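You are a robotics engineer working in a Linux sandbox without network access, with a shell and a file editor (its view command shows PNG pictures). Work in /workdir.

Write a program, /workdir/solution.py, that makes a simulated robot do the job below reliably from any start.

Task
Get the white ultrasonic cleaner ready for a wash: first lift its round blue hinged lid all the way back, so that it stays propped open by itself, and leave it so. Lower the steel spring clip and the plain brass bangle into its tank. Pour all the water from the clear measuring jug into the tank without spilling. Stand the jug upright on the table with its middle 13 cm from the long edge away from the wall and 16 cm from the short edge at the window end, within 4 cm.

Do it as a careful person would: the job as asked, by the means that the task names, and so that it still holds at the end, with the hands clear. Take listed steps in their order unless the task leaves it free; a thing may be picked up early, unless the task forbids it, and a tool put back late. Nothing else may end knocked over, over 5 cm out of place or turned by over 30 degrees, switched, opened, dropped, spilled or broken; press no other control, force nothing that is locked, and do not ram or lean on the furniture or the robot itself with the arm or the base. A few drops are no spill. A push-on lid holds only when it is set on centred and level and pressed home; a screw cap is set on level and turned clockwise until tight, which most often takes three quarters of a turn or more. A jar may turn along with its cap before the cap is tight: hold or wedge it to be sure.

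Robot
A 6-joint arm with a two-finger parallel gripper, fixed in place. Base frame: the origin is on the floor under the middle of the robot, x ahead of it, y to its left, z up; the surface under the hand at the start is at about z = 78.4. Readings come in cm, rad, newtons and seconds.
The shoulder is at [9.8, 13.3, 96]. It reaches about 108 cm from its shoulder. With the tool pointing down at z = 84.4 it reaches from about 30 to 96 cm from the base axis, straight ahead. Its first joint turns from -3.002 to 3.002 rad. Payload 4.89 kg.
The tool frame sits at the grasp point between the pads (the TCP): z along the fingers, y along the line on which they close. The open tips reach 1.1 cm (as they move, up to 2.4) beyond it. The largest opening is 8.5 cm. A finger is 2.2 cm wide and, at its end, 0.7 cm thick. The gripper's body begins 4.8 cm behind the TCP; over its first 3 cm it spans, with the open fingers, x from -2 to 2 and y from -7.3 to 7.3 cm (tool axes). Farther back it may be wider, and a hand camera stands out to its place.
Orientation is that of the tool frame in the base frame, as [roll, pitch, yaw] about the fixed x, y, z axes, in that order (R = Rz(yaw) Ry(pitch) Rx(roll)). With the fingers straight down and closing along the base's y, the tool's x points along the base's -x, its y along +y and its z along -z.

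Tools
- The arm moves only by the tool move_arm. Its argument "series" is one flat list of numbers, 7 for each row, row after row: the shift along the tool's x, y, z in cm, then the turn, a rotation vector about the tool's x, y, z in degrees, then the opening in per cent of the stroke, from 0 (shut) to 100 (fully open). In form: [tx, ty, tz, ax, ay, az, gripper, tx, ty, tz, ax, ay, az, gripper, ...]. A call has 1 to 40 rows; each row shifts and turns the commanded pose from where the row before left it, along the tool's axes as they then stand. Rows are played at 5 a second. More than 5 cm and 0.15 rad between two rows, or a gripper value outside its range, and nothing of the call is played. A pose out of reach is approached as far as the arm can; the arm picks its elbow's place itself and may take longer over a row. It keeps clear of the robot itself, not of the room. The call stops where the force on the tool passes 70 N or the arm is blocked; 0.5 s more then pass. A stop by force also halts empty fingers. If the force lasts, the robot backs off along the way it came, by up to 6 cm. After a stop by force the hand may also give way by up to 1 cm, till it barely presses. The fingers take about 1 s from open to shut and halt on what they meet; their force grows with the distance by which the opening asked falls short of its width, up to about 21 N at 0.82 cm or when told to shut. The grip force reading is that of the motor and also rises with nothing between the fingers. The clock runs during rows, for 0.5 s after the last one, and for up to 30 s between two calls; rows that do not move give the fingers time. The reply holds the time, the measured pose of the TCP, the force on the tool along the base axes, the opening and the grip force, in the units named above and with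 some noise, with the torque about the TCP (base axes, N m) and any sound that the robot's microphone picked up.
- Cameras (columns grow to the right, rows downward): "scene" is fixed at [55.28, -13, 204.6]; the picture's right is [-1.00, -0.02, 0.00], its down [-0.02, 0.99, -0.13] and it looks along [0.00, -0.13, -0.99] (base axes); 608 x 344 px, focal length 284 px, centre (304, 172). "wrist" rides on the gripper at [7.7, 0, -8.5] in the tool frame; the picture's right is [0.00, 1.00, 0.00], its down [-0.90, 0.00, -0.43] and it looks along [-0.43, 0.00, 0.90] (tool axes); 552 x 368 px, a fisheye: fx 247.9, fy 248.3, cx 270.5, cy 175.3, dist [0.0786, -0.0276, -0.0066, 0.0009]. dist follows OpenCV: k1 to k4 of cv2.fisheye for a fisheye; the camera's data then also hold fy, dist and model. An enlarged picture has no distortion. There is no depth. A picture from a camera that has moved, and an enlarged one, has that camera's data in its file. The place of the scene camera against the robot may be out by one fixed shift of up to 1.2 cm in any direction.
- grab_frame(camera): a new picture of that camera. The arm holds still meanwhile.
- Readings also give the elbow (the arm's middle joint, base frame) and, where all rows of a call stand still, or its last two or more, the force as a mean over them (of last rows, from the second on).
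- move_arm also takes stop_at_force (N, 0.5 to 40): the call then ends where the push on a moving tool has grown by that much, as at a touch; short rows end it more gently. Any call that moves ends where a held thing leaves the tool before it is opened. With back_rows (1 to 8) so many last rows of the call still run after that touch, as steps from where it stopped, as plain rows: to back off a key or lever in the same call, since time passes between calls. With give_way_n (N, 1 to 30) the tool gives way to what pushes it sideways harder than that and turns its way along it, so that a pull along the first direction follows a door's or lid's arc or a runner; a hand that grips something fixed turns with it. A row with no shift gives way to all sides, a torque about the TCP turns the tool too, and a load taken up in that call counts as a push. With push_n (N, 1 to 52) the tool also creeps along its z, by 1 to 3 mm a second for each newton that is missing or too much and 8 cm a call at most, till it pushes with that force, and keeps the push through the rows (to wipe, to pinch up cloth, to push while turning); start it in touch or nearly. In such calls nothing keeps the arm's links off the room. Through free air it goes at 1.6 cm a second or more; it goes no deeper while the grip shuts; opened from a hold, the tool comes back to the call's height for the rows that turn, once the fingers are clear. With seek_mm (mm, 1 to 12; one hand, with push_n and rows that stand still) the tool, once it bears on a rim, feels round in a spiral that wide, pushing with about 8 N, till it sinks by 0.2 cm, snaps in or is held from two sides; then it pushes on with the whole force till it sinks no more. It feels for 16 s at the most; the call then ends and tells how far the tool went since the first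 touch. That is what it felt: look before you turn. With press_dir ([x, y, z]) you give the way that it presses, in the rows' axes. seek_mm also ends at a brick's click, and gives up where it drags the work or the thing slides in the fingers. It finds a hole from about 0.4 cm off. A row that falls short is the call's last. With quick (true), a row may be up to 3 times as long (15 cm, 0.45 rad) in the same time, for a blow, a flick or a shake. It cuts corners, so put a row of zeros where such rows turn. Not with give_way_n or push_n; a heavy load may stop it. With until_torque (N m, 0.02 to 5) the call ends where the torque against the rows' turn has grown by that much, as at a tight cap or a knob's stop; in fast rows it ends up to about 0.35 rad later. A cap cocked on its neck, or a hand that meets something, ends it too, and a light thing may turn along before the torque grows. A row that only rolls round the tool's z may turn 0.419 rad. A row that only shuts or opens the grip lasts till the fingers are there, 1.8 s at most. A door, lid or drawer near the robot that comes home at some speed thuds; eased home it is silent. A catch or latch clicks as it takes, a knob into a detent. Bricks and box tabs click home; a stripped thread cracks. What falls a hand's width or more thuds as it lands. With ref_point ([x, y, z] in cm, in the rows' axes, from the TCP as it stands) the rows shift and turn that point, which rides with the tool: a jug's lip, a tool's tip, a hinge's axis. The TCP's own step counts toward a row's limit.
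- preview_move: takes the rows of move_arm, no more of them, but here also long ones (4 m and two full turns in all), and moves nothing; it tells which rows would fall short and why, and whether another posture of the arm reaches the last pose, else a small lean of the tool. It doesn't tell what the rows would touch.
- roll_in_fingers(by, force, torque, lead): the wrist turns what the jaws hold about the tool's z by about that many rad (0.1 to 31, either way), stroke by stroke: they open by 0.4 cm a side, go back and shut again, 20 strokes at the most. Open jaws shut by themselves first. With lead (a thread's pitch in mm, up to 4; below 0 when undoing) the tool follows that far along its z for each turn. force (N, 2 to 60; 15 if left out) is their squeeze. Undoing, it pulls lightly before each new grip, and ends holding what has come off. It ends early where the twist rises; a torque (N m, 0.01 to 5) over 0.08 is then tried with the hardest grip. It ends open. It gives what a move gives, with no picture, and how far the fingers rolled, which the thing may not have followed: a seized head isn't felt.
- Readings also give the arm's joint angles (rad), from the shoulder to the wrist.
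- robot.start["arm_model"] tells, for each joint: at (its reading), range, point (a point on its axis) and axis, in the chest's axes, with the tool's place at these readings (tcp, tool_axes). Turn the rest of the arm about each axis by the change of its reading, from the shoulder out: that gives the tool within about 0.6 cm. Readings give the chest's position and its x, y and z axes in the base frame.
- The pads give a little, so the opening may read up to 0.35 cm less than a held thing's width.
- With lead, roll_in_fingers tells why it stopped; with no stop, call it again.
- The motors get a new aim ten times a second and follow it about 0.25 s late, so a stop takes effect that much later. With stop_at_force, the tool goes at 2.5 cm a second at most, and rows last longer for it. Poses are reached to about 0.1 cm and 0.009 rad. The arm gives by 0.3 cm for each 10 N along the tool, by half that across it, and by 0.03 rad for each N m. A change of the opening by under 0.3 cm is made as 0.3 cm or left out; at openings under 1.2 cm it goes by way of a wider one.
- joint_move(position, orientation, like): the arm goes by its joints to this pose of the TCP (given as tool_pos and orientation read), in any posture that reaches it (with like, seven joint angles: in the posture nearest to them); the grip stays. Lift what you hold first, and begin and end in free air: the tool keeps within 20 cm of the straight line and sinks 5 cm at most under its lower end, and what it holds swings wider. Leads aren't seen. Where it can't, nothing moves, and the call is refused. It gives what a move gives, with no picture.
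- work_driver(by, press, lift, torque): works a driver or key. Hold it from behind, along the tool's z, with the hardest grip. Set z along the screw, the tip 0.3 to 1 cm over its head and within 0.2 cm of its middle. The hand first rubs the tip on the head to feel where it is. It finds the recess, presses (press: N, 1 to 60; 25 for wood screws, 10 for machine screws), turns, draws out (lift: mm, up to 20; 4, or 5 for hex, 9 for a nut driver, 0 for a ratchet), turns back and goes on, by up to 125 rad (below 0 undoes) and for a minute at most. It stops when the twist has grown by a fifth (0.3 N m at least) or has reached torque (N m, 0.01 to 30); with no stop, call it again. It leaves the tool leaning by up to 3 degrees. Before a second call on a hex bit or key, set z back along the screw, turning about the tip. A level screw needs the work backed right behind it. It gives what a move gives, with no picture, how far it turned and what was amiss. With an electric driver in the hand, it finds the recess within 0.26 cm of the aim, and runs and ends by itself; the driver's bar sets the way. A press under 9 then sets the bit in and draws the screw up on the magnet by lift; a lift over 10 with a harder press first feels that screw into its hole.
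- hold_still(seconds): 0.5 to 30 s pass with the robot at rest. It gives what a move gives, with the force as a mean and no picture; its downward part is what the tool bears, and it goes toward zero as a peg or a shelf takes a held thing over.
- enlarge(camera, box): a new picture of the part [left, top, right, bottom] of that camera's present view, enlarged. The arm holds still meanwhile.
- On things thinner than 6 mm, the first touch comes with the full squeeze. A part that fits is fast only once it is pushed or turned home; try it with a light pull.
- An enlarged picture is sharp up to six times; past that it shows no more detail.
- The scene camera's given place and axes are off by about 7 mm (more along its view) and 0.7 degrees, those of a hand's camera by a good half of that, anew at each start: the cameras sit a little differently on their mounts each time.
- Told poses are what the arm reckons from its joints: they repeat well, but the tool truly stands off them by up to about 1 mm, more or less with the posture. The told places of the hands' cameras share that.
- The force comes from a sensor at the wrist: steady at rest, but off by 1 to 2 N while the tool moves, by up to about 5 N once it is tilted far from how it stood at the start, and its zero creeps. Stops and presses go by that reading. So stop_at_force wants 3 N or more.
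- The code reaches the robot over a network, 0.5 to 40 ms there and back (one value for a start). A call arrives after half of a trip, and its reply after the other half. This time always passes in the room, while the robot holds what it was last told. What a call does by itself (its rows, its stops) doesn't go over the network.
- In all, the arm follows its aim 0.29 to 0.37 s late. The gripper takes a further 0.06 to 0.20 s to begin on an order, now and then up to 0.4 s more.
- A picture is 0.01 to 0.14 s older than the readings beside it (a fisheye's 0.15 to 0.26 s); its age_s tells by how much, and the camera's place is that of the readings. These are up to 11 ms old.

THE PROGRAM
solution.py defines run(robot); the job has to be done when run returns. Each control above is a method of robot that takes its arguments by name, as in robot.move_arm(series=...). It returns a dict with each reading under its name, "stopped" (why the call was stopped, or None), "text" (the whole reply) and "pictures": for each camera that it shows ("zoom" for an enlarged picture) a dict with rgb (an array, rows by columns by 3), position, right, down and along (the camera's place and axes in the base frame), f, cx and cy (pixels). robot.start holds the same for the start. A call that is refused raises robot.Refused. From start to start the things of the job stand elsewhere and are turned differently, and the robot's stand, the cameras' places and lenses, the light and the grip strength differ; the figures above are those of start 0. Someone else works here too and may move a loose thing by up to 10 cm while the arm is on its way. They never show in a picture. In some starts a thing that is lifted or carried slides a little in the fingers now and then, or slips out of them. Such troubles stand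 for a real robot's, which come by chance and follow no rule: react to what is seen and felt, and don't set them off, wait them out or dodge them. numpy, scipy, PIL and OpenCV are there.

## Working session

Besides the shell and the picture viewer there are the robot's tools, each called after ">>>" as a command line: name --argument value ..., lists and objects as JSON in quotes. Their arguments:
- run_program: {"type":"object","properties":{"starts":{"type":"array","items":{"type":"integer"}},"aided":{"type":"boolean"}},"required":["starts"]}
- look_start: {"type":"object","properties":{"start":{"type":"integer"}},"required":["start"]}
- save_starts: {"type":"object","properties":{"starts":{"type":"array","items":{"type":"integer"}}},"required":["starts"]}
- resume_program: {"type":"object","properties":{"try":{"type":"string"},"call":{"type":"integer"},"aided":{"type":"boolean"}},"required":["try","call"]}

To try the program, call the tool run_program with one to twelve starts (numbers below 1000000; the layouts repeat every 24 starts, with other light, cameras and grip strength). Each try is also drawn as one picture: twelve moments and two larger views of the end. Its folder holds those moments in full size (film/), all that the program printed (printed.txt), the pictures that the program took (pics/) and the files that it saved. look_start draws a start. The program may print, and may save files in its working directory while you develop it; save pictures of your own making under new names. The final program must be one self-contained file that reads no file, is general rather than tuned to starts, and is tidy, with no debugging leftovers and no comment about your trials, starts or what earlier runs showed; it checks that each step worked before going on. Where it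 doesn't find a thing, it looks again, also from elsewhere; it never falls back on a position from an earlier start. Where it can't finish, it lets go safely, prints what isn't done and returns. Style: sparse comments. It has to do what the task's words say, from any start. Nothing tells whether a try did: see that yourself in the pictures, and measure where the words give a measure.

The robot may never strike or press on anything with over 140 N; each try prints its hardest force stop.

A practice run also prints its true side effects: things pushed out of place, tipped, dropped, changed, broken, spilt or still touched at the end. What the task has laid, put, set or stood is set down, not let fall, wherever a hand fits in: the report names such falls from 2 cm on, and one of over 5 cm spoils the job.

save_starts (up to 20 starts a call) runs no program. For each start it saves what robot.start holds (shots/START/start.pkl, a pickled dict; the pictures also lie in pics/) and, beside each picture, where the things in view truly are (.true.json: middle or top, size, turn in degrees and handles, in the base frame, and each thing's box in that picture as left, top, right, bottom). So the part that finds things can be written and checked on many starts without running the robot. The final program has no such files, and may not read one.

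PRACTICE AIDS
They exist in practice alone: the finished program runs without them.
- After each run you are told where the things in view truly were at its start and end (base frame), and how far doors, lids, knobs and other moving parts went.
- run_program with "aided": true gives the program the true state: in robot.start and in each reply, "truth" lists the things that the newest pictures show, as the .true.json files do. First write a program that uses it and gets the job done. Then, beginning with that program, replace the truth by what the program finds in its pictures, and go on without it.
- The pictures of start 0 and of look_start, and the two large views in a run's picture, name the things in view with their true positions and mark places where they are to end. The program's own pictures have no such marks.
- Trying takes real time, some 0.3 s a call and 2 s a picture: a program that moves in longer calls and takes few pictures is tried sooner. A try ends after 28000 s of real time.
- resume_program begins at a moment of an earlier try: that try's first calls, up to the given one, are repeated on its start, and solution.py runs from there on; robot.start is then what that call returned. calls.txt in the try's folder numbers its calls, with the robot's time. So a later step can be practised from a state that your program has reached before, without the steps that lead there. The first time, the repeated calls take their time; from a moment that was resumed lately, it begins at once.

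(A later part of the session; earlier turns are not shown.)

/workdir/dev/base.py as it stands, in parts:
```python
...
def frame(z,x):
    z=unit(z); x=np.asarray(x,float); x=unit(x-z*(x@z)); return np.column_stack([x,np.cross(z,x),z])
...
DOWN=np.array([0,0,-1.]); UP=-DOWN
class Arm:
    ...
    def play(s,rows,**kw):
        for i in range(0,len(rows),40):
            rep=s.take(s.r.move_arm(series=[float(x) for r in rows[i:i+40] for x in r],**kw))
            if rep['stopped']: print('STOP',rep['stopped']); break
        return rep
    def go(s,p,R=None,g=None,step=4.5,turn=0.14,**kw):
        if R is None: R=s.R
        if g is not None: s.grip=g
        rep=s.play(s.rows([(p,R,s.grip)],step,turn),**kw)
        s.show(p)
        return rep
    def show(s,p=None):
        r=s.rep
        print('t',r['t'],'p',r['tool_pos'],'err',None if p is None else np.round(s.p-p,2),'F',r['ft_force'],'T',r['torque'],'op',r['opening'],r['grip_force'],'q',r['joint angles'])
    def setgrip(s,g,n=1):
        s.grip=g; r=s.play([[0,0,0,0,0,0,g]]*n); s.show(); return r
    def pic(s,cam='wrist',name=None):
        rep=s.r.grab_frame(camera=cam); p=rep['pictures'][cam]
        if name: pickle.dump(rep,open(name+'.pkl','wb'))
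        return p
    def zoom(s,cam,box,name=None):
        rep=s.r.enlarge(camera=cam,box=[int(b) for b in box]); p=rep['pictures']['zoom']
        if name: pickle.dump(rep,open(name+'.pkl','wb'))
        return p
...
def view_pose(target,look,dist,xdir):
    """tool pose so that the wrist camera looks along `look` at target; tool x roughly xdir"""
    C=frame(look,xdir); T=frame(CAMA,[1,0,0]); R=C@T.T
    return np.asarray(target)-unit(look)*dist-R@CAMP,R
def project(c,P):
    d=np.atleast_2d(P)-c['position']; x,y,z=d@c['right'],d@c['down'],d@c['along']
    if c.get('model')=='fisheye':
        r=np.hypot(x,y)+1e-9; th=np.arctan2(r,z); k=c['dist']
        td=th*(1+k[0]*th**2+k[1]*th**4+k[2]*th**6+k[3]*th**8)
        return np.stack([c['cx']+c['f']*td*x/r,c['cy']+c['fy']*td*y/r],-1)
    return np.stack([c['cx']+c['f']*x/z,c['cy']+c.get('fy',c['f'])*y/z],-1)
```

View /workdir/pics/a.png

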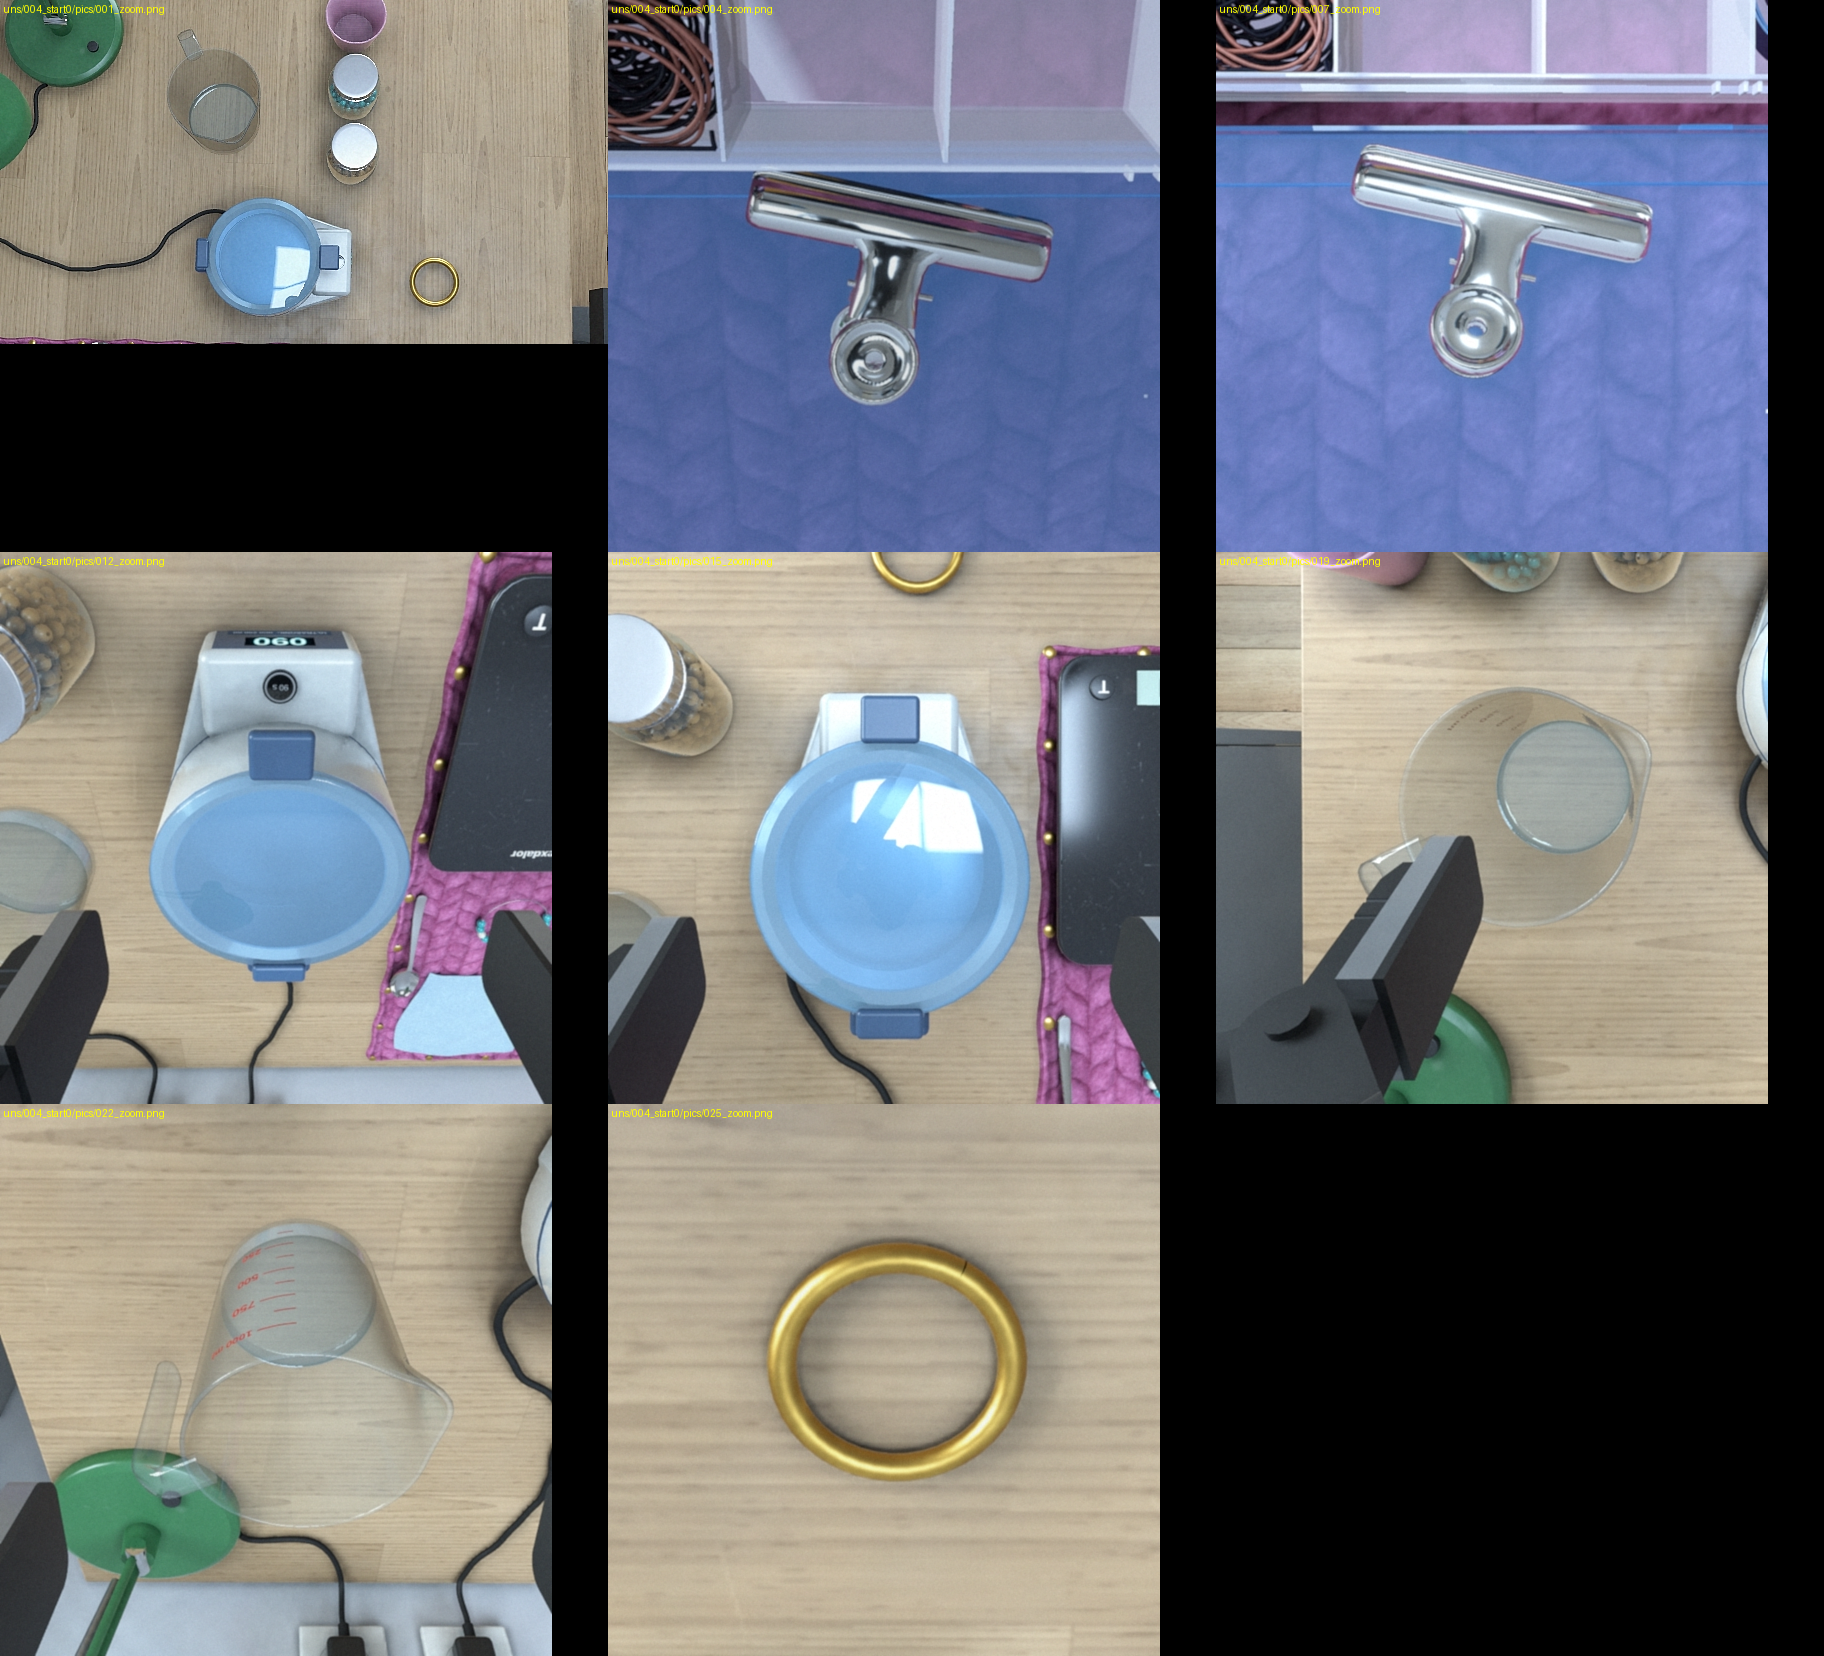

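View /workdir/runs/004_start0/film.png

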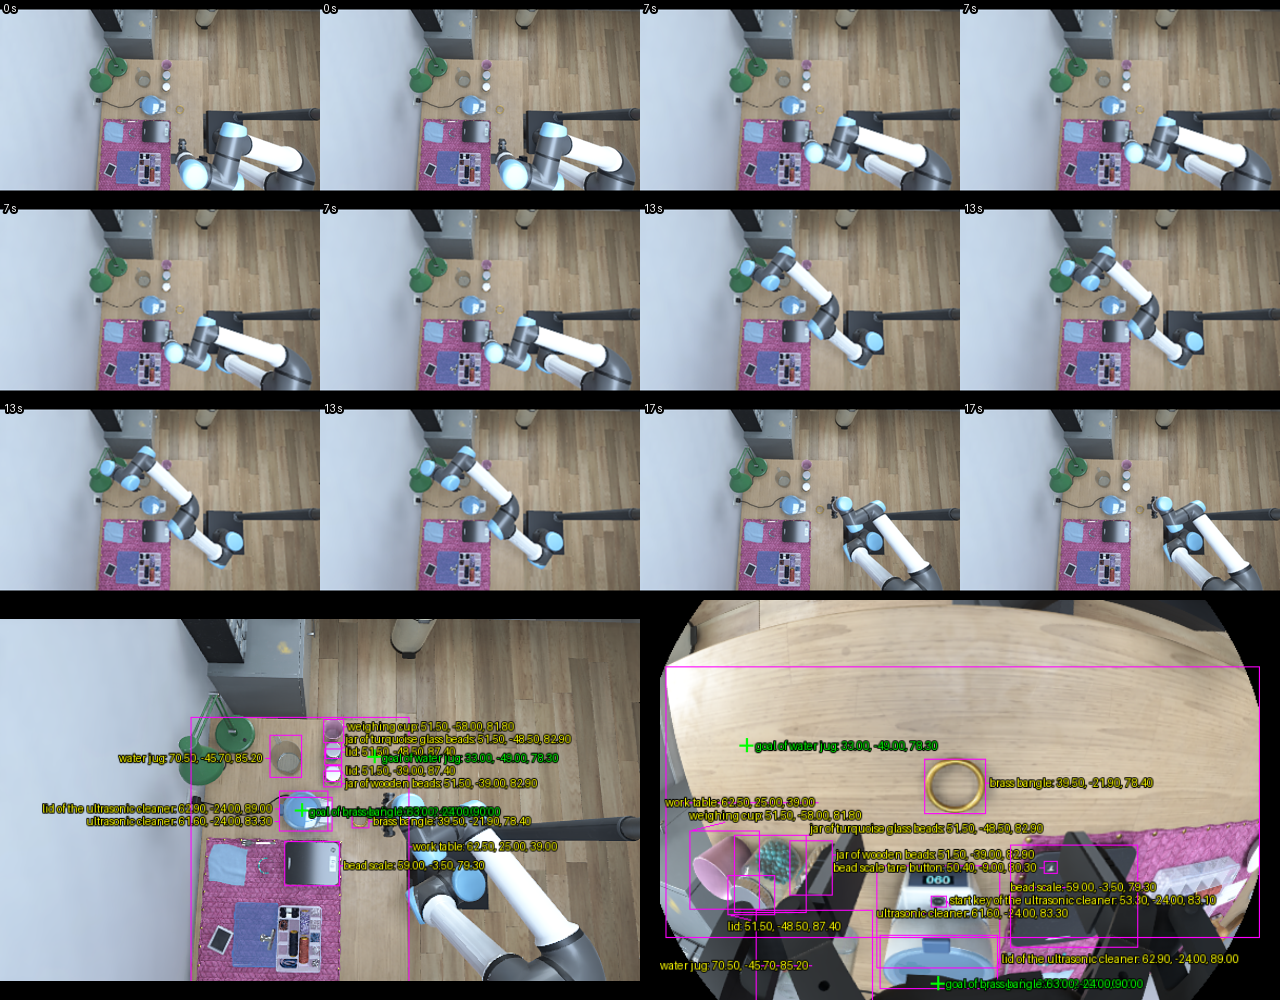

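```bash
cd /workdir; python3 -c "
import pickle
for n in ['clip1','clip2','cl1','jug2']:
    r=pickle.load(open(f'runs/004_start0/{n}.pkl','rb'))
    print(r.keys()); print(r['text'])
    for t in r.get('truth',[]): print('  ',t)
for i in (0,1,2,3):
    s=pickle.load(open(f'shots/{i}/start.pkl','rb'))
    print(s['arm_model'], s['chest position'])
" | cut -c1-900
```

```text
dict_keys(['stopped', 'text', 'taken', 'truth', 'pictures'])
taken
   {'name': 'lid of the ultrasonic cleaner', 'centre': [62.9, -24.0, 89.0], 'handles': [[54.1, -24.0, 89.0]], 'moves': 'turns', 'axis': [0.0, 1.0, 0.0], 'pivot': [71.1, -24.0, 89.1], 'now': -0.0, 'shut_open': [0.0, 102.0]}
   {'name': 'spring clip', 'centre': [75.5, 26.4, 78.8], 'size': [8.2, 6.3, 0.6], 'yaw': -90.0, 'tilt': 1, 'foot_top_z': [78.5, 79.2]}
   {'name': 'ultrasonic cleaner', 'centre': [61.6, -24.0, 83.3], 'size': [15.2, 20.4, 10.7], 'yaw': -90.0, 'tilt': 0, 'foot_top_z': [78.0, 88.7]}
   {'name': 'brass bangle', 'centre': [39.5, -21.9, 78.4], 'size': [7.0, 6.7, 0.8], 'yaw': 150.0, 'tilt': 0, 'foot_top_z': [78.0, 78.8]}
   {'name': 'water jug', 'centre': [70.5, -45.7, 85.2], 'size': [17.3, 12.0, 14.5], 'yaw': -63.0, 'tilt': 0, 'foot_top_z': [78.0, 92.5], 'handles': [[74.1, -52.9, 86.0]]}
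   {'name': 'work table', 'centre': [62.5, 25.0, 39.0], 'size': [180.0, 85.0, 78.0], 'yaw': -90.0, 'tilt': 0, 'foot_top_z': [0.0, 78.0]}
   {'name': 'jaw of the spring clip', 'centre': [74.6, 26.2, 79.7], 'moves': 'turns', 'axis': [0.21, 0.98, 0.0], 'pivot': [75.7, 26.0, 79.4], 'now': -0.0, 'shut_open': [0.0, 32.0]}
   {'name': 'short piece of tan leather cord', 'centre': [69.2, 20.5, 81.7], 'corners': [[70.9, 21.2, 81.7], [69.3, 22.3, 81.6], [68.0, 19.6, 81.8], [69.4, 18.8, 81.7]], 'top_z': 81.8}
   {'name': 'copper brown leather cord', 'centre': [69.2, 20.4, 81.6], 'corners': [[70.5, 19.1, 81.6], [70.9, 21.7, 81.6], [67.6, 22.0, 81.6], [68.3, 18.7, 81.6]], 'top_z': 81.8}
   {'name': 'spool of black waxed thread', 'centre': [65.1, 27.2, 80.4], 'size': [9.1, 3.5, 3.5], 'yaw': -90.0, 'tilt': 0, 'foot_top_z': [78.6, 82.1]}
   {'name': 'tied coil of black cord', 'centre': [69.1, 20.1, 80.1], 'size': [4.4, 3.5, 2.9], 'yaw': -90.0, 'tilt': 0, 'foot_top_z': [78.6, 81.5]}
   {'name': 'blue lid of the bead box', 'centre': [80.6, 24.7, 78.8], 'size': [24.1, 17.6, 0.7], 'yaw': -90.0, 'tilt': 180, 'foot_top_z': [78.4, 79.1]}
   {'name': 'bead box', 'centre': [63.0, 25.0, 80.5], 'size': [24.0, 17.0, 4.2], 'yaw': -90.0, 'tilt': 0, 'foot_top_z': [78.4, 82.6]}
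   {'name': 'banded hank of black cord', 'centre': [67.1, 16.6, 80.9], 'size': [1.9, 7.4, 1.5], 'yaw': -90.0, 'tilt': 0, 'foot_top_z': [80.1, 81.6]}
   {'name': 'blue tape measure', 'centre': [66.7, 34.6, 79.3], 'corners': [[70.0, 35.5, 78.9], [63.8, 36.3, 80.1], [63.9, 33.5, 78.7], [69.5, 33.1, 80.0]], 'top_z': 80.4, 'own_corners': [[67.2, 34.5, 78.7], [67.8, 35.7, 78.7], [67.8, 35.7, 80.0], [67.2, 34.5, 80.0]], 'lies_open': 0.14}
   {'name': 'spool of rust brown waxed thread', 'centre': [61.0, 29.5, 80.5], 'size': [9.2, 3.8, 3.8], 'yaw': -90.0, 'tilt': 0, 'foot_top_z': [78.6, 82.4]}
dict_keys(['stopped', 'text', 'taken', 'truth', 'pictures'])
taken
   {'name': 'lid of the ultrasonic cleaner', 'centre': [62.9, -24.0, 89.0], 'handles': [[54.1, -24.0, 89.0]], 'moves': 'turns', 'axis': [0.0, 1.0, 0.0], 'pivot': [71.1, -24.0, 89.1], 'now': -0.0, 'shut_open': [0.0, 102.0]}
   {'name': 'spring clip', 'centre': [75.5, 26.4, 78.8], 'size': [8.2, 6.3, 0.6], 'yaw': -90.0, 'tilt': 1, 'foot_top_z': [78.5, 79.2]}
   {'name': 'ultrasonic cleaner', 'centre': [61.6, -24.0, 83.3], 'size': [15.2, 20.4, 10.7], 'yaw': -90.0, 'tilt': 0, 'foot_top_z': [78.0, 88.7]}
   {'name': 'brass bangle', 'centre': [39.5, -21.9, 78.4], 'size': [7.0, 6.7, 0.8], 'yaw': 150.0, 'tilt': 0, 'foot_top_z': [78.0, 78.8]}
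   {'name': 'water jug', 'centre': [70.5, -45.7, 85.2], 'size': [17.3, 12.0, 14.5], 'yaw': -63.0, 'tilt': 0, 'foot_top_z': [78.0, 92.5], 'handles': [[74.1, -52.9, 86.0]]}
   {'name': 'work table', 'centre': [62.5, 25.0, 39.0], 'size': [180.0, 85.0, 78.0], 'yaw': -90.0, 'tilt': 0, 'foot_top_z': [0.0, 78.0]}
   {'name': 'jaw of the spring clip', 'centre': [74.6, 26.2, 79.7], 'moves': 'turns', 'axis': [0.21, 0.98, 0.0], 'pivot': [75.7, 26.0, 79.4], 'now': -0.0, 'shut_open': [0.0, 32.0]}
   {'name': 'blue lid of the bead box', 'centre': [80.6, 24.7, 78.8], 'size': [24.1, 17.6, 0.7], 'yaw': -90.0, 'tilt': 180, 'foot_top_z': [78.4, 79.1]}
   {'name': 'short piece of tan leather cord', 'centre': [69.2, 20.5, 81.7], 'corners': [[70.9, 21.2, 81.7], [69.3, 22.3, 81.6], [68.0, 19.6, 81.8], [69.4, 18.8, 81.7]], 'top_z': 81.8}
   {'name': 'copper brown leather cord', 'centre': [69.2, 20.4, 81.6], 'corners': [[70.5, 19.1, 81.6], [70.9, 21.7, 81.6], [67.6, 22.0, 81.6], [68.3, 18.7, 81.6]], 'top_z': 81.8}
   {'name': 'tied coil of black cord', 'centre': [69.1, 20.1, 80.1], 'size': [4.4, 3.5, 2.9], 'yaw': -90.0, 'tilt': 0, 'foot_top_z': [78.6, 81.5]}
   {'name': 'spool of black waxed thread', 'centre': [65.1, 27.2, 80.4], 'size': [9.1, 3.5, 3.5], 'yaw': -90.0, 'tilt': 0, 'foot_top_z': [78.6, 82.1]}
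   {'name': 'banded hank of black cord', 'centre': [67.1, 16.6, 80.9], 'size': [1.9, 7.4, 1.5], 'yaw': -90.0, 'tilt': 0, 'foot_top_z': [80.1, 81.6]}
   {'name': 'blue tape measure', 'centre': [66.7, 34.6, 79.3], 'corners': [[70.0, 35.5, 78.9], [63.8, 36.3, 80.1], [63.9, 33.5, 78.7], [69.5, 33.1, 80.0]], 'top_z': 80.4, 'own_corners': [[67.2, 34.5, 78.7], [67.8, 35.7, 78.7], [67.8, 35.7, 80.0], [67.2, 34.5, 80.0]], 'lies_open': 0.14}
   {'name': 'banded hank of black cord', 'centre': [67.1, 16.6, 79.4], 'size': [1.8, 7.0, 1.5], 'yaw': -90.0, 'tilt': 0, 'foot_top_z': [78.6, 80.1]}
   {'name': 'banded hank of black cord', 'centre': [67.1, 14.6, 80.9], 'size': [2.1, 7.6, 1.5], 'yaw': -90.0, 'tilt': 0, 'foot_top_z': [80.1, 81.6]}
dict_keys(['stopped', 'text', 'taken', 'truth', 'pictures'])
taken
   {'name': 'lid of the ultrasonic cleaner', 'centre': [62.9, -24.0, 89.0], 'handles': [[54.1, -24.0, 89.0]], 'moves': 'turns', 'axis': [0.0, 1.0, 0.0], 'pivot': [71.1, -24.0, 89.1], 'now': -0.0, 'shut_open': [0.0, 102.0]}
   {'name': 'spring clip', 'centre': [75.5, 26.4, 78.8], 'size': [8.2, 6.3, 0.6], 'yaw': -90.0, 'tilt': 1, 'foot_top_z': [78.5, 79.2]}
   {'name': 'ultrasonic cleaner', 'centre': [61.6, -24.0, 83.3], 'size': [15.2, 20.4, 10.7], 'yaw': -90.0, 'tilt': 0, 'foot_top_z': [78.0, 88.7]}
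   {'name': 'brass bangle', 'centre': [39.5, -21.9, 78.4], 'size': [7.0, 6.7, 0.8], 'yaw': 150.0, 'tilt': 0, 'foot_top_z': [78.0, 78.8]}
   {'name': 'water jug', 'centre': [70.5, -45.7, 85.2], 'size': [17.3, 12.0, 14.5], 'yaw': -63.0, 'tilt': 0, 'foot_top_z': [78.0, 92.5], 'handles': [[74.1, -52.9, 86.0]]}
   {'name': 'work table', 'centre': [62.5, 25.0, 39.0], 'size': [180.0, 85.0, 78.0], 'yaw': -90.0, 'tilt': 0, 'foot_top_z': [0.0, 78.0]}
   {'name': 'start key of the ultrasonic cleaner', 'centre': [53.3, -24.0, 83.1], 'handles': [[53.3, -24.0, 83.2]], 'moves': 'slides', 'axis': [0.0, 0.0, -1.0], 'now': -0.0, 'shut_open': [0.0, 0.2]}
   {'name': 'lid', 'centre': [51.5, -39.0, 87.4], 'size': [6.1, 6.1, 1.5], 'yaw': -90.0, 'tilt': 0, 'foot_top_z': [86.6, 88.1]}
   {'name': 'jar of wooden beads', 'centre': [51.5, -39.0, 82.9], 'size': [7.2, 7.2, 9.8], 'yaw': -90.0, 'tilt': 0, 'foot_top_z': [78.0, 87.8]}
   {'name': 'bead scale tare button', 'centre': [50.4, -9.0, 80.3], 'handles': [[50.4, -9.0, 80.5]], 'moves': 'slides', 'axis': [0.0, 0.0, -1.0], 'now': -0.0, 'shut_open': [0.0, 0.2]}
   {'name': 'lid', 'centre': [51.5, -48.5, 87.4], 'size': [6.1, 6.1, 1.5], 'yaw': -90.0, 'tilt': 0, 'foot_top_z': [86.6, 88.1]}
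   {'name': 'bead scale', 'centre': [59.0, -3.5, 79.3], 'size': [17.0, 22.0, 1.8], 'yaw': -90.0, 'tilt': 0, 'foot_top_z': [78.4, 80.2]}
   {'name': 'jar of turquoise glass beads', 'centre': [51.5, -48.5, 82.9], 'size': [7.2, 7.2, 9.8], 'yaw': -90.0, 'tilt': 0, 'foot_top_z': [78.0, 87.8]}
   {'name': 'weighing cup', 'centre': [51.5, -58.0, 81.8], 'size': [8.4, 8.2, 7.5], 'yaw': -90.0, 'tilt': 0, 'foot_top_z': [78.0, 85.5]}
   {'name': 'bead spoon', 'centre': [81.0, -11.0, 79.1], 'size': [14.0, 2.9, 1.4], 'yaw': 0.0, 'tilt': 0, 'foot_top_z': [78.4, 79.8], 'handles': [[79.1, -11.0, 79.1]]}
   {'name': 'half strung turquoise bangle', 'centre': [77.6, -2.0, 78.8], 'size': [6.5, 6.3, 0.8], 'yaw': -90.0, 'tilt': 0, 'foot_top_z': [78.4, 79.2]}
dict_keys(['stopped', 'text', 'taken', 'truth', 'pictures'])
taken
   {'name': 'lid of the ultrasonic cleaner', 'centre': [62.9, -24.0, 89.0], 'handles': [[54.1, -24.0, 89.0]], 'moves': 'turns', 'axis': [0.0, 1.0, 0.0], 'pivot': [71.1, -24.0, 89.1], 'now': -0.0, 'shut_open': [0.0, 102.0]}
   {'name': 'spring clip', 'centre': [75.5, 26.4, 78.8], 'size': [8.2, 6.3, 0.6], 'yaw': -90.0, 'tilt': 1, 'foot_top_z': [78.5, 79.2]}
   {'name': 'ultrasonic cleaner', 'centre': [61.6, -24.0, 83.3], 'size': [15.2, 20.4, 10.7], 'yaw': -90.0, 'tilt': 0, 'foot_top_z': [78.0, 88.7]}
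   {'name': 'brass bangle', 'centre': [39.5, -21.9, 78.4], 'size': [7.0, 6.7, 0.8], 'yaw': 150.0, 'tilt': 0, 'foot_top_z': [78.0, 78.8]}
   {'name': 'water jug', 'centre': [70.5, -45.7, 85.2], 'size': [17.3, 12.0, 14.5], 'yaw': -63.0, 'tilt': 0, 'foot_top_z': [78.0, 92.5], 'handles': [[74.1, -52.9, 86.0]]}
   {'name': 'work table', 'centre': [62.5, 25.0, 39.0], 'size': [180.0, 85.0, 78.0], 'yaw': -90.0, 'tilt': 0, 'foot_top_z': [0.0, 78.0]}
   {'name': 'lid', 'centre': [51.5, -48.5, 87.4], 'size': [6.1, 6.1, 1.5], 'yaw': -90.0, 'tilt': 0, 'foot_top_z': [86.6, 88.1]}
   {'name': 'lid', 'centre': [51.5, -39.0, 87.4], 'size': [6.1, 6.1, 1.5], 'yaw': -90.0, 'tilt': 0, 'foot_top_z': [86.6, 88.1]}
   {'name': 'jar of turquoise glass beads', 'centre': [51.5, -48.5, 82.9], 'size': [7.2, 7.2, 9.8], 'yaw': -90.0, 'tilt': 0, 'foot_top_z': [78.0, 87.8]}
   {'name': 'jar of wooden beads', 'centre': [51.5, -39.0, 82.9], 'size': [7.2, 7.2, 9.8], 'yaw': -90.0, 'tilt': 0, 'foot_top_z': [78.0, 87.8]}
   {'name': 'weighing cup', 'centre': [51.5, -58.0, 81.8], 'size': [8.4, 8.2, 7.5], 'yaw': -90.0, 'tilt': 0, 'foot_top_z': [78.0, 85.5]}
   {'name': 'start key of the ultrasonic cleaner', 'centre': [53.3, -24.0, 83.1], 'handles': [[53.3, -24.0, 83.2]], 'moves': 'slides', 'axis': [0.0, 0.0, -1.0], 'now': -0.0, 'shut_open': [0.0, 0.2]}
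   {'name': 'desk lamp', 'centre': [93.5, -47.1, 100.8], 'size': [17.0, 37.4, 45.6], 'yaw': 180.0, 'tilt': 0, 'foot_top_z': [78.0, 123.6]}
   {'name': 'desk lamp switch', 'centre': [88.8, -54.3, 80.2], 'handles': [[88.8, -54.3, 80.5]], 'moves': 'slides', 'axis': [0.0, 0.0, -1.0], 'now': -0.0, 'shut_open': [0.0, 0.2]}
{'at': [-0.27751, -0.20193, 0.0, 1.37532, 1.17391, 1.57237, -0.27768], 'range': [[-2.96706, 2.96706], [-1.65806, 1.95477], [0.0, 0.0], [0.03491, 2.86234], [-1.15192, 4.76475], [-2.96706, 2.96706], [-3.05433, 3.05433]], 'point': [[6.0, 0.0, 0.0], [9.78, 13.27, 0.0], [9.78, 13.27, 0.0], [-2.0, 3.01, 41.64], [32.76, -6.9, 56.81], [36.24, 5.32, 56.81], [45.86, 2.56, 46.81]], 'axis': [[0.0, 0.0, 1.0], [0.274, 0.9617, 0.0], [0.0, 0.0, 0.0], [0.274, 0.9617, 0.0], [-0.274, -0.9617, 0.0], [-0.9617, 0.274, -0.0005], [0.0001, -0.0016, -1.0]], 'slides': [False, False, False, False, False, False, False], 'tcp': [45.86, 2.54, 32.61], 'tool_axes': [[-1.0, -0.0002, -0.0001], [-0.0002, 1.0, -0.0016], [0.0001, -0.0016, -1.0]]} [-0.0, -0.02, 96.0]
{'at': [0.51889, -0.30578, 0.0, 1.40935, 1.10532, 1.56957, 0.51958], 'range': [[-2.96706, 2.96706], [-1.65806, 1.95477], [0.0, 0.0], [0.03491, 2.86234], [-1.15192, 4.76475], [-2.96706, 2.96706], [-3.05433, 3.05433]], 'point': [[6.0, 0.0, 0.0], [-0.84, 11.98, 0.0], [-0.84, 11.98, 0.0], [-5.46, -5.74, 40.53], [24.93, 11.62, 58.19], [18.64, 22.65, 58.19], [27.33, 27.63, 48.2]], 'axis': [[0.0, 0.0, 1.0], [-0.496, 0.8683, 0.0], [0.0, 0.0, 0.0], [-0.496, 0.8683, 0.0], [0.496, -0.8683, 0.0], [-0.8683, -0.496, -0.0018], [0.001, 0.0019, -1.0]], 'slides': [False, False, False, False, False, False, False], 'tcp': [27.34, 27.66, 34.0], 'tool_axes': [[-1.0, 0.0006, -0.001], [0.0006, 1.0, 0.0019], [0.001, 0.0019, -1.0]]} [0.02, 0.02, 96.01]
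{'at': [-0.54035, -0.18343, 0.0, 1.4193, 1.23622, 1.57027, -0.54], 'range': [[-2.96706, 2.96706], [-1.65806, 1.95477], [0.0, 0.0], [0.03491, 2.86234], [-1.15192, 4.76475], [-2.96706, 2.96706], [-3.05433, 3.05433]], 'point': [[6.0, 0.0, 0.0], [13.1, 11.83, 0.0], [13.1, 11.83, 0.0], [-0.29, 4.59, 41.79], [31.46, -14.45, 54.67], [37.99, -3.56, 54.67], [46.57, -8.7, 44.68]], 'axis': [[0.0, 0.0, 1.0], [0.5144, 0.8576, 0.0], [0.0, 0.0, 0.0], [0.5144, 0.8576, 0.0], [-0.5144, -0.8576, 0.0], [-0.8576, 0.5144, -0.0004], [0.0006, 0.0002, -1.0]], 'slides': [False, False, False, False, False, False, False], 'tcp': [46.58, -8.7, 30.47], 'tool_axes': [[-1.0, 0.0002, -0.0006], [0.0002, 1.0, 0.0002], [0.0006, 0.0002, -1.0]]} [0.01, -0.02, 95.99]
{'at': [0.01571, -0.28205, 0.0, 1.54549, 1.26275, 1.57132, 0.01518], 'range': [[-2.96706, 2.96706], [-1.65806, 1.95477], [0.0, 0.0], [0.03491, 2.86234], [-1.15192, 4.76475], [-2.96706, 2.96706], [-3.05433, 3.05433]], 'point': [[6.0, 0.0, 0.0], [5.78, 13.8, 0.0], [5.78, 13.8, 0.0], [-5.84, 0.51, 40.82], [31.52, 1.1, 52.68], [31.32, 13.8, 52.68], [41.31, 13.95, 42.68]], 'axis': [[0.0, 0.0, 1.0], [-0.0158, 0.9999, 0.0], [0.0, 0.0, 0.0], [-0.0158, 0.9999, 0.0], [0.0158, -0.9999, 0.0], [-0.9999, -0.0158, 0.0006], [-0.0005, -0.0005, -1.0]], 'slides': [False, False, False, False, False, False, False], 'tcp': [41.3, 13.95, 28.47], 'tool_axes': [[-1.0, -0.0005, 0.0005], [-0.0005, 1.0, -0.0005], [-0.0005, -0.0005, -1.0]]} [-0.01, 0.01, 96.0]
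```

```bash
cd /workdir; cat >> dev/base.py <<'E'
A2,A3,D4,D5,D6=42.5,39.2,13.4,10.0,24.2
BASE=np.array([6.,0,96.])
QLO=np.array([-2.967,-1.658,0.035,-1.152,-2.967,-3.054]); QHI=np.array([2.967,1.955,2.862,4.765,2.967,3.054])
def fk(q,links=False):
    r=np.array([np.cos(q[0]),np.sin(q[0]),0]); l=np.array([-r[1],r[0],0])
    el=BASE+A2*(np.sin(q[1])*r+np.cos(q[1])*UP)
    w1=el+A3*(np.sin(q[1]+q[2])*r+np.cos(q[1]+q[2])*UP)
    a=q[1]+q[2]-q[3]; e=np.cos(a)*r-np.sin(a)*UP; d=-np.sin(a)*r-np.cos(a)*UP
    w2=w1+D4*l; w3=w2+D5*e
    z=d*np.sin(q[4])+l*np.cos(q[4]); x=-e*np.cos(q[5])+np.cross(z,-e)*np.sin(q[5])
    p=w3+D6*z; R=np.column_stack([x,np.cross(z,x),z])
    return (p,R,[el,w1,w2,w3]) if links else (p,R)
def ik(p,R,flip=False):
    z=R[:,2]; w=np.asarray(p)-D6*z-BASE; h=np.hypot(w[0],w[1])
    if h<D4+1: return None
    q1=np.arctan2(w[1],w[0])-np.arcsin(D4/h)
    r=np.array([np.cos(q1),np.sin(q1),0]); l=np.array([-r[1],r[0],0])
    q5=np.arccos(np.clip(z@l,-1,1))*(-1 if flip else 1)
    d=(z-l*np.cos(q5))/np.sin(q5); a=np.arctan2(-d@r,-d[2]); e=np.cos(a)*r-np.sin(a)*UP
    w1=w-D5*e; x,y=w1@r,w1[2]; c=(x*x+y*y-A2**2-A3**2)/(2*A2*A3)
    if abs(c)>1: return None
    q3=np.arccos(c); q2=np.arctan2(x,y)-np.arctan2(A3*np.sin(q3),A2+A3*np.cos(q3))
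    q4=(q2+q3-a+1.3)%(2*np.pi)-1.3
    q6=np.arctan2(R[:,0]@np.cross(z,-e),-R[:,0]@e)
    return np.array([q1,q2,q3,q4,q5,q6])
E
cat > dev/t1.py <<'E'
exec(open('dev/base.py').read())
for i in range(5):
    s=pickle.load(open(f'shots/{i}/start.pkl','rb'))
    q=np.delete(s['joint angles'],2); print(q,fk(q)[0],s['tool_pos'],ik(s['tool_pos'],Rot.from_euler('xyz',s['orientation']).as_matrix()).round(3))
print(fk([-1.014, 0.326, 1.433, 1.908, 1.346, -1.0]),Rot.from_euler('xyz',[-3.136, 0.269, -3.138]).as_matrix())
for t,look,dist in [([70.5,-45.7,86],[0.89,0.0,-0.35],36),([70.5,-45.7,86],[0.75,-0.55,-0.3],36),([62,-24,86],[0.95,0,-0.25],26),([62,-24,86],[0.5,-0.8,-0.35],30),([75.5,26.3,79.5],[0.2,0.9,-0.55],22),([75.5,26.3,79.5],[0.2,-0.9,-0.55],22)]:
    p,R=view_pose(t,look,dist,UP); print(p.round(1),R[:,2].round(2),ik(p,R))
    p,R=view_pose(t,look,dist,DOWN); print('   ',p.round(1),R[:,2].round(2),ik(p,R))
E
python3 dev/t1.py
```

```text
[-0.278 -0.202  1.375  1.175  1.573 -0.278] [ 45.87761446   2.49887975 128.64156361] [45.88, 2.56, 128.62] [-0.277 -0.201  1.375  1.174  1.572 -0.277]
[ 0.518 -0.305  1.408  1.105  1.569  0.52 ] [ 27.3839425   27.66031476 130.03466503] [27.35, 27.66, 129.99] [ 0.52  -0.306  1.41   1.107  1.57   0.52 ]
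[-0.541 -0.183  1.419  1.236  1.571 -0.539] [ 46.57696981  -8.7515793  126.47055408] [46.58, -8.71, 126.47] [-0.54  -0.183  1.419  1.236  1.571 -0.54 ]
[ 0.016 -0.283  1.545  1.264  1.571  0.016] [ 41.30776684  13.96175834 124.54284092] [41.3, 13.94, 124.49] [ 0.016 -0.282  1.545  1.263  1.571  0.016]
[-1.583 -0.103  1.405  1.302  1.571 -1.583] [ 18.86417143 -43.58284486 124.48514869] [18.87, -43.57, 124.5] [-1.583 -0.104  1.406  1.303  1.571 -1.584]
(array([ 56.57552965, -45.68261664, 107.08222252]), array([[-0.96404938, -0.0020626 ,  0.26571516],
       [-0.00353293,  0.99998098, -0.00505561],
       [-0.26569968, -0.00581261, -0.96403833]])) [[-0.96403092 -0.00210626  0.26578175]
 [-0.00346344  0.99998325 -0.00463779]
 [-0.26576753 -0.0053915  -0.96402207]]
[ 46.  -45.7  92.1] [1.   0.   0.07] [-1.51694569  1.00343661  1.64322511 -1.14317731  0.08903805 -2.2209541 ]
    [ 48.4 -45.7  98.2] [ 0.68  0.   -0.73] [-1.31272962  0.23465106  1.98673698  2.45503071  0.85075673 -1.22443569]
[ 50.5 -31.   90.6] [ 0.8  -0.59  0.13] [-1.0487023   1.09266496  2.28420446 -1.18963671  1.15877566 -3.08282193]
    [ 52.1 -32.2  96.8] [ 0.59 -0.43 -0.69] [-0.95311182  0.14564648  2.3669692   3.29966854  1.33998391 -0.22418005]
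[ 46.6 -24.   86.6] [0.98 0.   0.19] [-1.43229812  1.10010196  2.1355151  -0.53294704  0.23326138 -2.21086676]
    [ 48.3 -24.   93. ] [ 0.76  0.   -0.65] [-1.19555897  0.04727677  2.56226375  3.01776599  0.78150316 -1.02355835]
[51.9 -7.9 89.5] [ 0.53 -0.84  0.09] [-0.02662125  1.0651445   2.14624197  4.94477178  2.5502432   3.00624353]
    [53.2 -9.9 95.7] [ 0.37 -0.59 -0.72] [-0.24024474  0.09021904  2.39128768  3.08866507  2.07777284  0.60999915]
[73.1 15.4 82.3] [ 0.22  0.97 -0.09] [-0.34664673  0.84529949  1.66102181  1.56280292  0.15762007  0.62136193]
    [73.8 18.7 88. ] [ 0.12  0.54 -0.83] [-0.12077145  0.57185587  1.66691308  2.30373733  0.98669219 -1.45335991]
[73.1 37.2 82.3] [ 0.22 -0.97 -0.09] None
    [73.8 33.9 88. ] [ 0.12 -0.54 -0.83] [0.45849376 0.86793737 1.06269917 1.77382476 2.13915167 1.85650921]
```

```bash
cd /workdir; cat > dev/e2.py <<'E'
def run(robot):
    a=Arm(robot)
    def shot(t,look,dist,xd,half,name):
        p,R=view_pose(t,look,dist,xd)
        a.go(p,R)
        c=a.pic('wrist',name)
        u,v=project(c,t)[0]; h=half/dist*248
        z=a.zoom('wrist',[u-h,v-h,u+h,v+h],name+'z')
    R0=frame(DOWN,[-1,0,0])
    shot([75.5,26.3,79.5],[0.2,0.9,-0.55],22,DOWN,4.5,'clip1')
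    a.go([70,26,100],R0)
    shot([75.5,26.3,79.5],[0.2,-0.9,-0.55],22,DOWN,4.5,'clip2')
    a.go([50,0,108],R0)
    shot([60,-24,87],[0.3,-0.9,-0.35],30,DOWN,11,'cl1')
    c=a.pic(); u,v=project(c,[54.5,-24,88.5])[0]; a.zoom('wrist',[u-30,v-30,u+30,v+30],'tab1')
    a.go([45,-24,104],R0)
    shot([70.5,-45.7,86],[0.89,0.0,-0.35],36,DOWN,11,'jug1')
    shot([70.5,-45.7,86],[0.89,0.3,-0.45],36,DOWN,11,'jug2')
    shot([70.5,-45.7,86],[0.5,-0.5,-0.7],36,DOWN,11,'jug3')
    a.go([33,-45,100],R0)
    for g in (100,50,30,0):
        a.setgrip(g)
        a.go([33,-45,82.],R0)
        a.go([33,-45,78.],R0,step=0.3,stop_at_force=4)
        print(a.rep['text'])
        a.go([33,-45,84],R0)
    a.go([45,-24,100],R0,g=55)
    def tool(pitch): 
        t=np.radians(pitch); return frame([np.cos(t),0,-np.sin(t)],[-1,0,-0.01])
    piv=np.array([71.1,-24,89.1]); rad=17.4
    def at(ang,pitch,back=0):
        t=np.radians(ang); R=tool(pitch)
        return piv+rad*np.array([-np.cos(t),0,np.sin(t)])+np.array([0,0,-0.1])-R[:,2]*(1.7+back),R
    a.go(*at(0,50,5)); a.pic('wrist','pre')
    a.go(*at(0,50),step=0.5,stop_at_force=5)
    a.setgrip(0); a.pic('wrist','tabheld')
    for ang in range(0,100,10):
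        rows=a.rows([(*at(x,50+x*0.25),0) for x in np.arange(ang+2.5,ang+10.1,2.5)])
        a.play(rows); a.show(at(ang+10,50+(ang+10)*0.25)[0])
        a.pic('wrist'); print([t['now'] for t in robot.grab_frame(camera='scene')['truth'] if 'lid of the ul' in t['name']])
    a.setgrip(55)
    a.go(*at(100,75,6))
    shot([63,-24,86],[0.1,0,-1],34,[-1,0,0],10,'tank1')
    shot([63,-24,86],[0.5,0,-0.85],32,[-1,0,0],12,'tank2')
    shot([63,-24,90],[0.4,-0.8,-0.5],34,DOWN,16,'tank3')
E
cat dev/base.py dev/e2.py > solution.py
```

```text
(no output)
```

>>> run_program --starts '[0]' --aided true

```text
start 0: the program ran to its end; ended at 78 s after 87 calls; force stops 0; side effects: none; picture: runs/005_start0/film.png
truly, at the start (base frame, cm): lid of the ultrasonic cleaner middle [62.9, -24.0, 89.0], turned to -0.0 degrees (shut 0.0, open 102.0); ultrasonic cleaner middle [61.6, -24.0, 83.3], turned -90.0 degrees; brass bangle middle [39.5, -21.9, 78.4], turned 150.0 degrees; water jug middle [70.5, -45.7, 85.2], turned -63.0 degrees; work table middle [62.5, 25.0, 39.0], turned -90.0 degrees
truly, at the end (base frame, cm): lid of the ultrasonic cleaner middle [72.8, -23.9, 97.2], turned to 101.8 degrees (shut 0.0, open 102.0); ultrasonic cleaner middle [61.7, -23.9, 83.3], turned -90.0 degrees; brass bangle middle [39.5, -21.9, 78.4], turned 150.0 degrees; water jug middle [70.5, -45.7, 85.2], turned -63.0 degrees; work table middle [62.5, 25.0, 39.0], turned -90.0 degrees; bead scale tare button middle [50.4, -9.0, 80.3], slid to -0.0 (shut 0.0, open 0.2); bead scale middle [59.0, -3.5, 79.3], turned -90.0 degrees; start key of the ultrasonic cleaner middle [53.4, -24.0, 83.1], slid to -0.0 (shut 0.0, open 0.2); banded hank of black cord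 middle [67.1, 14.6, 80.9], turned -90.0 degrees; banded hank of black cord middle [67.1, 14.6, 79.4], turned -90.0 degrees; half strung turquoise bangle middle [77.6, -2.0, 78.8], turned -90.0 degrees; banded hank of black cord middle [67.1, 16.6, 80.9], turned -90.0 degrees; lid middle [51.5, -39.0, 87.4], turned -90.0 degrees; spool of purple and white waxed thread middle [61.1, 19.4, 80.5], turned -90.0 degrees; bead spoon middle [81.0, -11.0, 79.1], turned 0.0 degrees; jar of wooden beads middle [51.5, -39.0, 82.9], turned -90.0 degrees
truly, parts that move: lid of the ultrasonic cleaner turns from 0 (shut) to 102 (open) degrees: -0 at the start, -0 to 102 on the way, 101.8 at the end; jaw of the spring clip turns from 0 (shut) to 32 (open) degrees: -0 at the start, -0 to -0 on the way, -0 at the end; bead scale tare button slides from 0 (shut) to 2 (open) mm: -0 at the start, -0 to -0 on the way, -0 at the end; start key of the ultrasonic cleaner slides from 0 (shut) to 2 (open) mm: -0 at the start, -0 to -0 on the way, -0 at the end; desk lamp switch slides from 0 (shut) to 2 (open) mm: -0 at the start, -0 to -0 on the way, -0 at the end
05, 0.998, -0.878]
t 56.9 p [52.97, -24.06, 93.33] err [ 0.04 -0.06 -0.04] F [2.8, -4.1, -1.5] T [-0.06, 0.13, -0.23] op 3.19 20.7 q [-0.979, 0.075, 0.0, 2.358, 2.84, 1.047, -0.862]
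[10.0]
t 58.4 p [53.71, -23.95, 96.24] err [-0.06  0.05 -0.1 ] F [-0.7, -3.2, -1.5] T [-0.07, 0.12, -0.19] op 3.19 20.4 q [-0.946, 0.019, 0.0, 2.286, 2.698, 1.087, -0.848]
[19.8]
t 59.9 p [55.09, -23.97, 99.16] err [-0.03  0.03  0.03] F [-0.7, -3.4, -1.3] T [-0.01, 0.11, -0.2] op 3.19 20.6 q [-0.901, -0.003, 0.0, 2.189, 2.562, 1.138, -0.815]
[30.5]
t 61.4 p [56.94, -23.97, 101.75] err [0.02 0.03 0.09] F [-0.6, -3.5, -1.1] T [-0.12, 0.12, 0.05] op 3.19 19.9 q [-0.85, 0.003, 0.0, 2.082, 2.45, 1.189, -0.777]
[41.0]
t 62.9 p [59.06, -24.01, 103.83] err [-0.07 -0.01 -0.01] F [-1.6, -2.3, -0.7] T [-0.03, 0.08, -0.23] op 3.19 21.1 q [-0.803, 0.035, 0.0, 1.97, 2.349, 1.23, -0.744]
[50.8]
t 64.3 p [61.71, -23.98, 105.63] err [0.03 0.02 0.02] F [-0.8, -2.2, -0.8] T [0.07, 0.02, -0.16] op 3.19 20.7 q [-0.75, 0.084, 0.0, 1.854, 2.265, 1.274, -0.705]
[61.3]
t 65.8 p [64.51, -24.02, 106.9] err [ 0.01 -0.02 -0.02] F [-1.0, -2.0, -1.8] T [-0.07, 0.07, -0.07] op 3.19 20.5 q [-0.7, 0.147, 0.0, 1.731, 2.187, 1.323, -0.658]
[71.5]
t 67.3 p [67.5, -23.97, 107.69] err [ 0.    0.03 -0.04] F [-1.0, -1.7, -1.9] T [-0.11, 0.12, -0.07] op 3.19 20.6 q [-0.654, 0.22, 0.0, 1.604, 2.103, 1.36, -0.625]
[81.6]
t 68.8 p [70.6, -23.94, 108.11] err [0.01 0.06 0.09] F [-1.7, -0.1, -6.7] T [-0.17, 0.07, -0.03] op 3.19 21.4 q [-0.613, 0.3, 0.0, 1.471, 2.023, 1.4, -0.597]
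[92.5]
t 70.3 p [73.62, -24.0, 107.73] err [-0.06  0.   -0.05] F [-2.9, -0.2, -8.1] T [-0.14, 0.2, 0.0] op 3.19 20.2 q [-0.579, 0.384, 0.0, 1.356, 1.969, 1.426, -0.56]
[102.0]
t 71.6 p [73.67, -24.01, 107.83] err None F [-0.1, -0.1, -0.4] T [-0.01, -0.04, 0.02] op 4.73 0.1 q [-0.578, 0.384, 0.0, 1.353, 1.967, 1.426, -0.56]
t 72.6 p [72.12, -24.01, 113.63] err [-0.01 -0.01  0.06] F [0.2, -0.1, 0.0] T [-0.02, 0.0, 0.0] op 4.73 0.0 q [-0.593, 0.34, 0.0, 1.262, 1.819, 1.421, -0.574]
t 74.3 p [64.0, -24.06, 109.23] err [ 0.02 -0.06  0.01] F [0.3, 0.2, -0.6] T [-0.03, 0.07, 0.02] op 4.73 0.0 q [-0.538, 0.499, 0.0, 1.03, 1.232, 1.751, -0.515]
t 75.8 p [55.18, -23.9, 105.76] err [ 0.    0.1  -0.02] F [0.1, -0.3, 0.0] T [0.05, 0.01, 0.01] op 4.73 0.0 q [-0.724, 0.072, 0.0, 1.733, 1.869, 1.515, -0.726]
t 78.2 p [54.79, -7.49, 104.16] err [ 0.06 -0.02  0.06] F [0.1, 1.1, 0.3] T [-0.13, 0.0, 0.01] op 4.73 0.0 q [-0.202, -0.073, 0.0, 2.135, 2.475, 2.039, 0.806]
```

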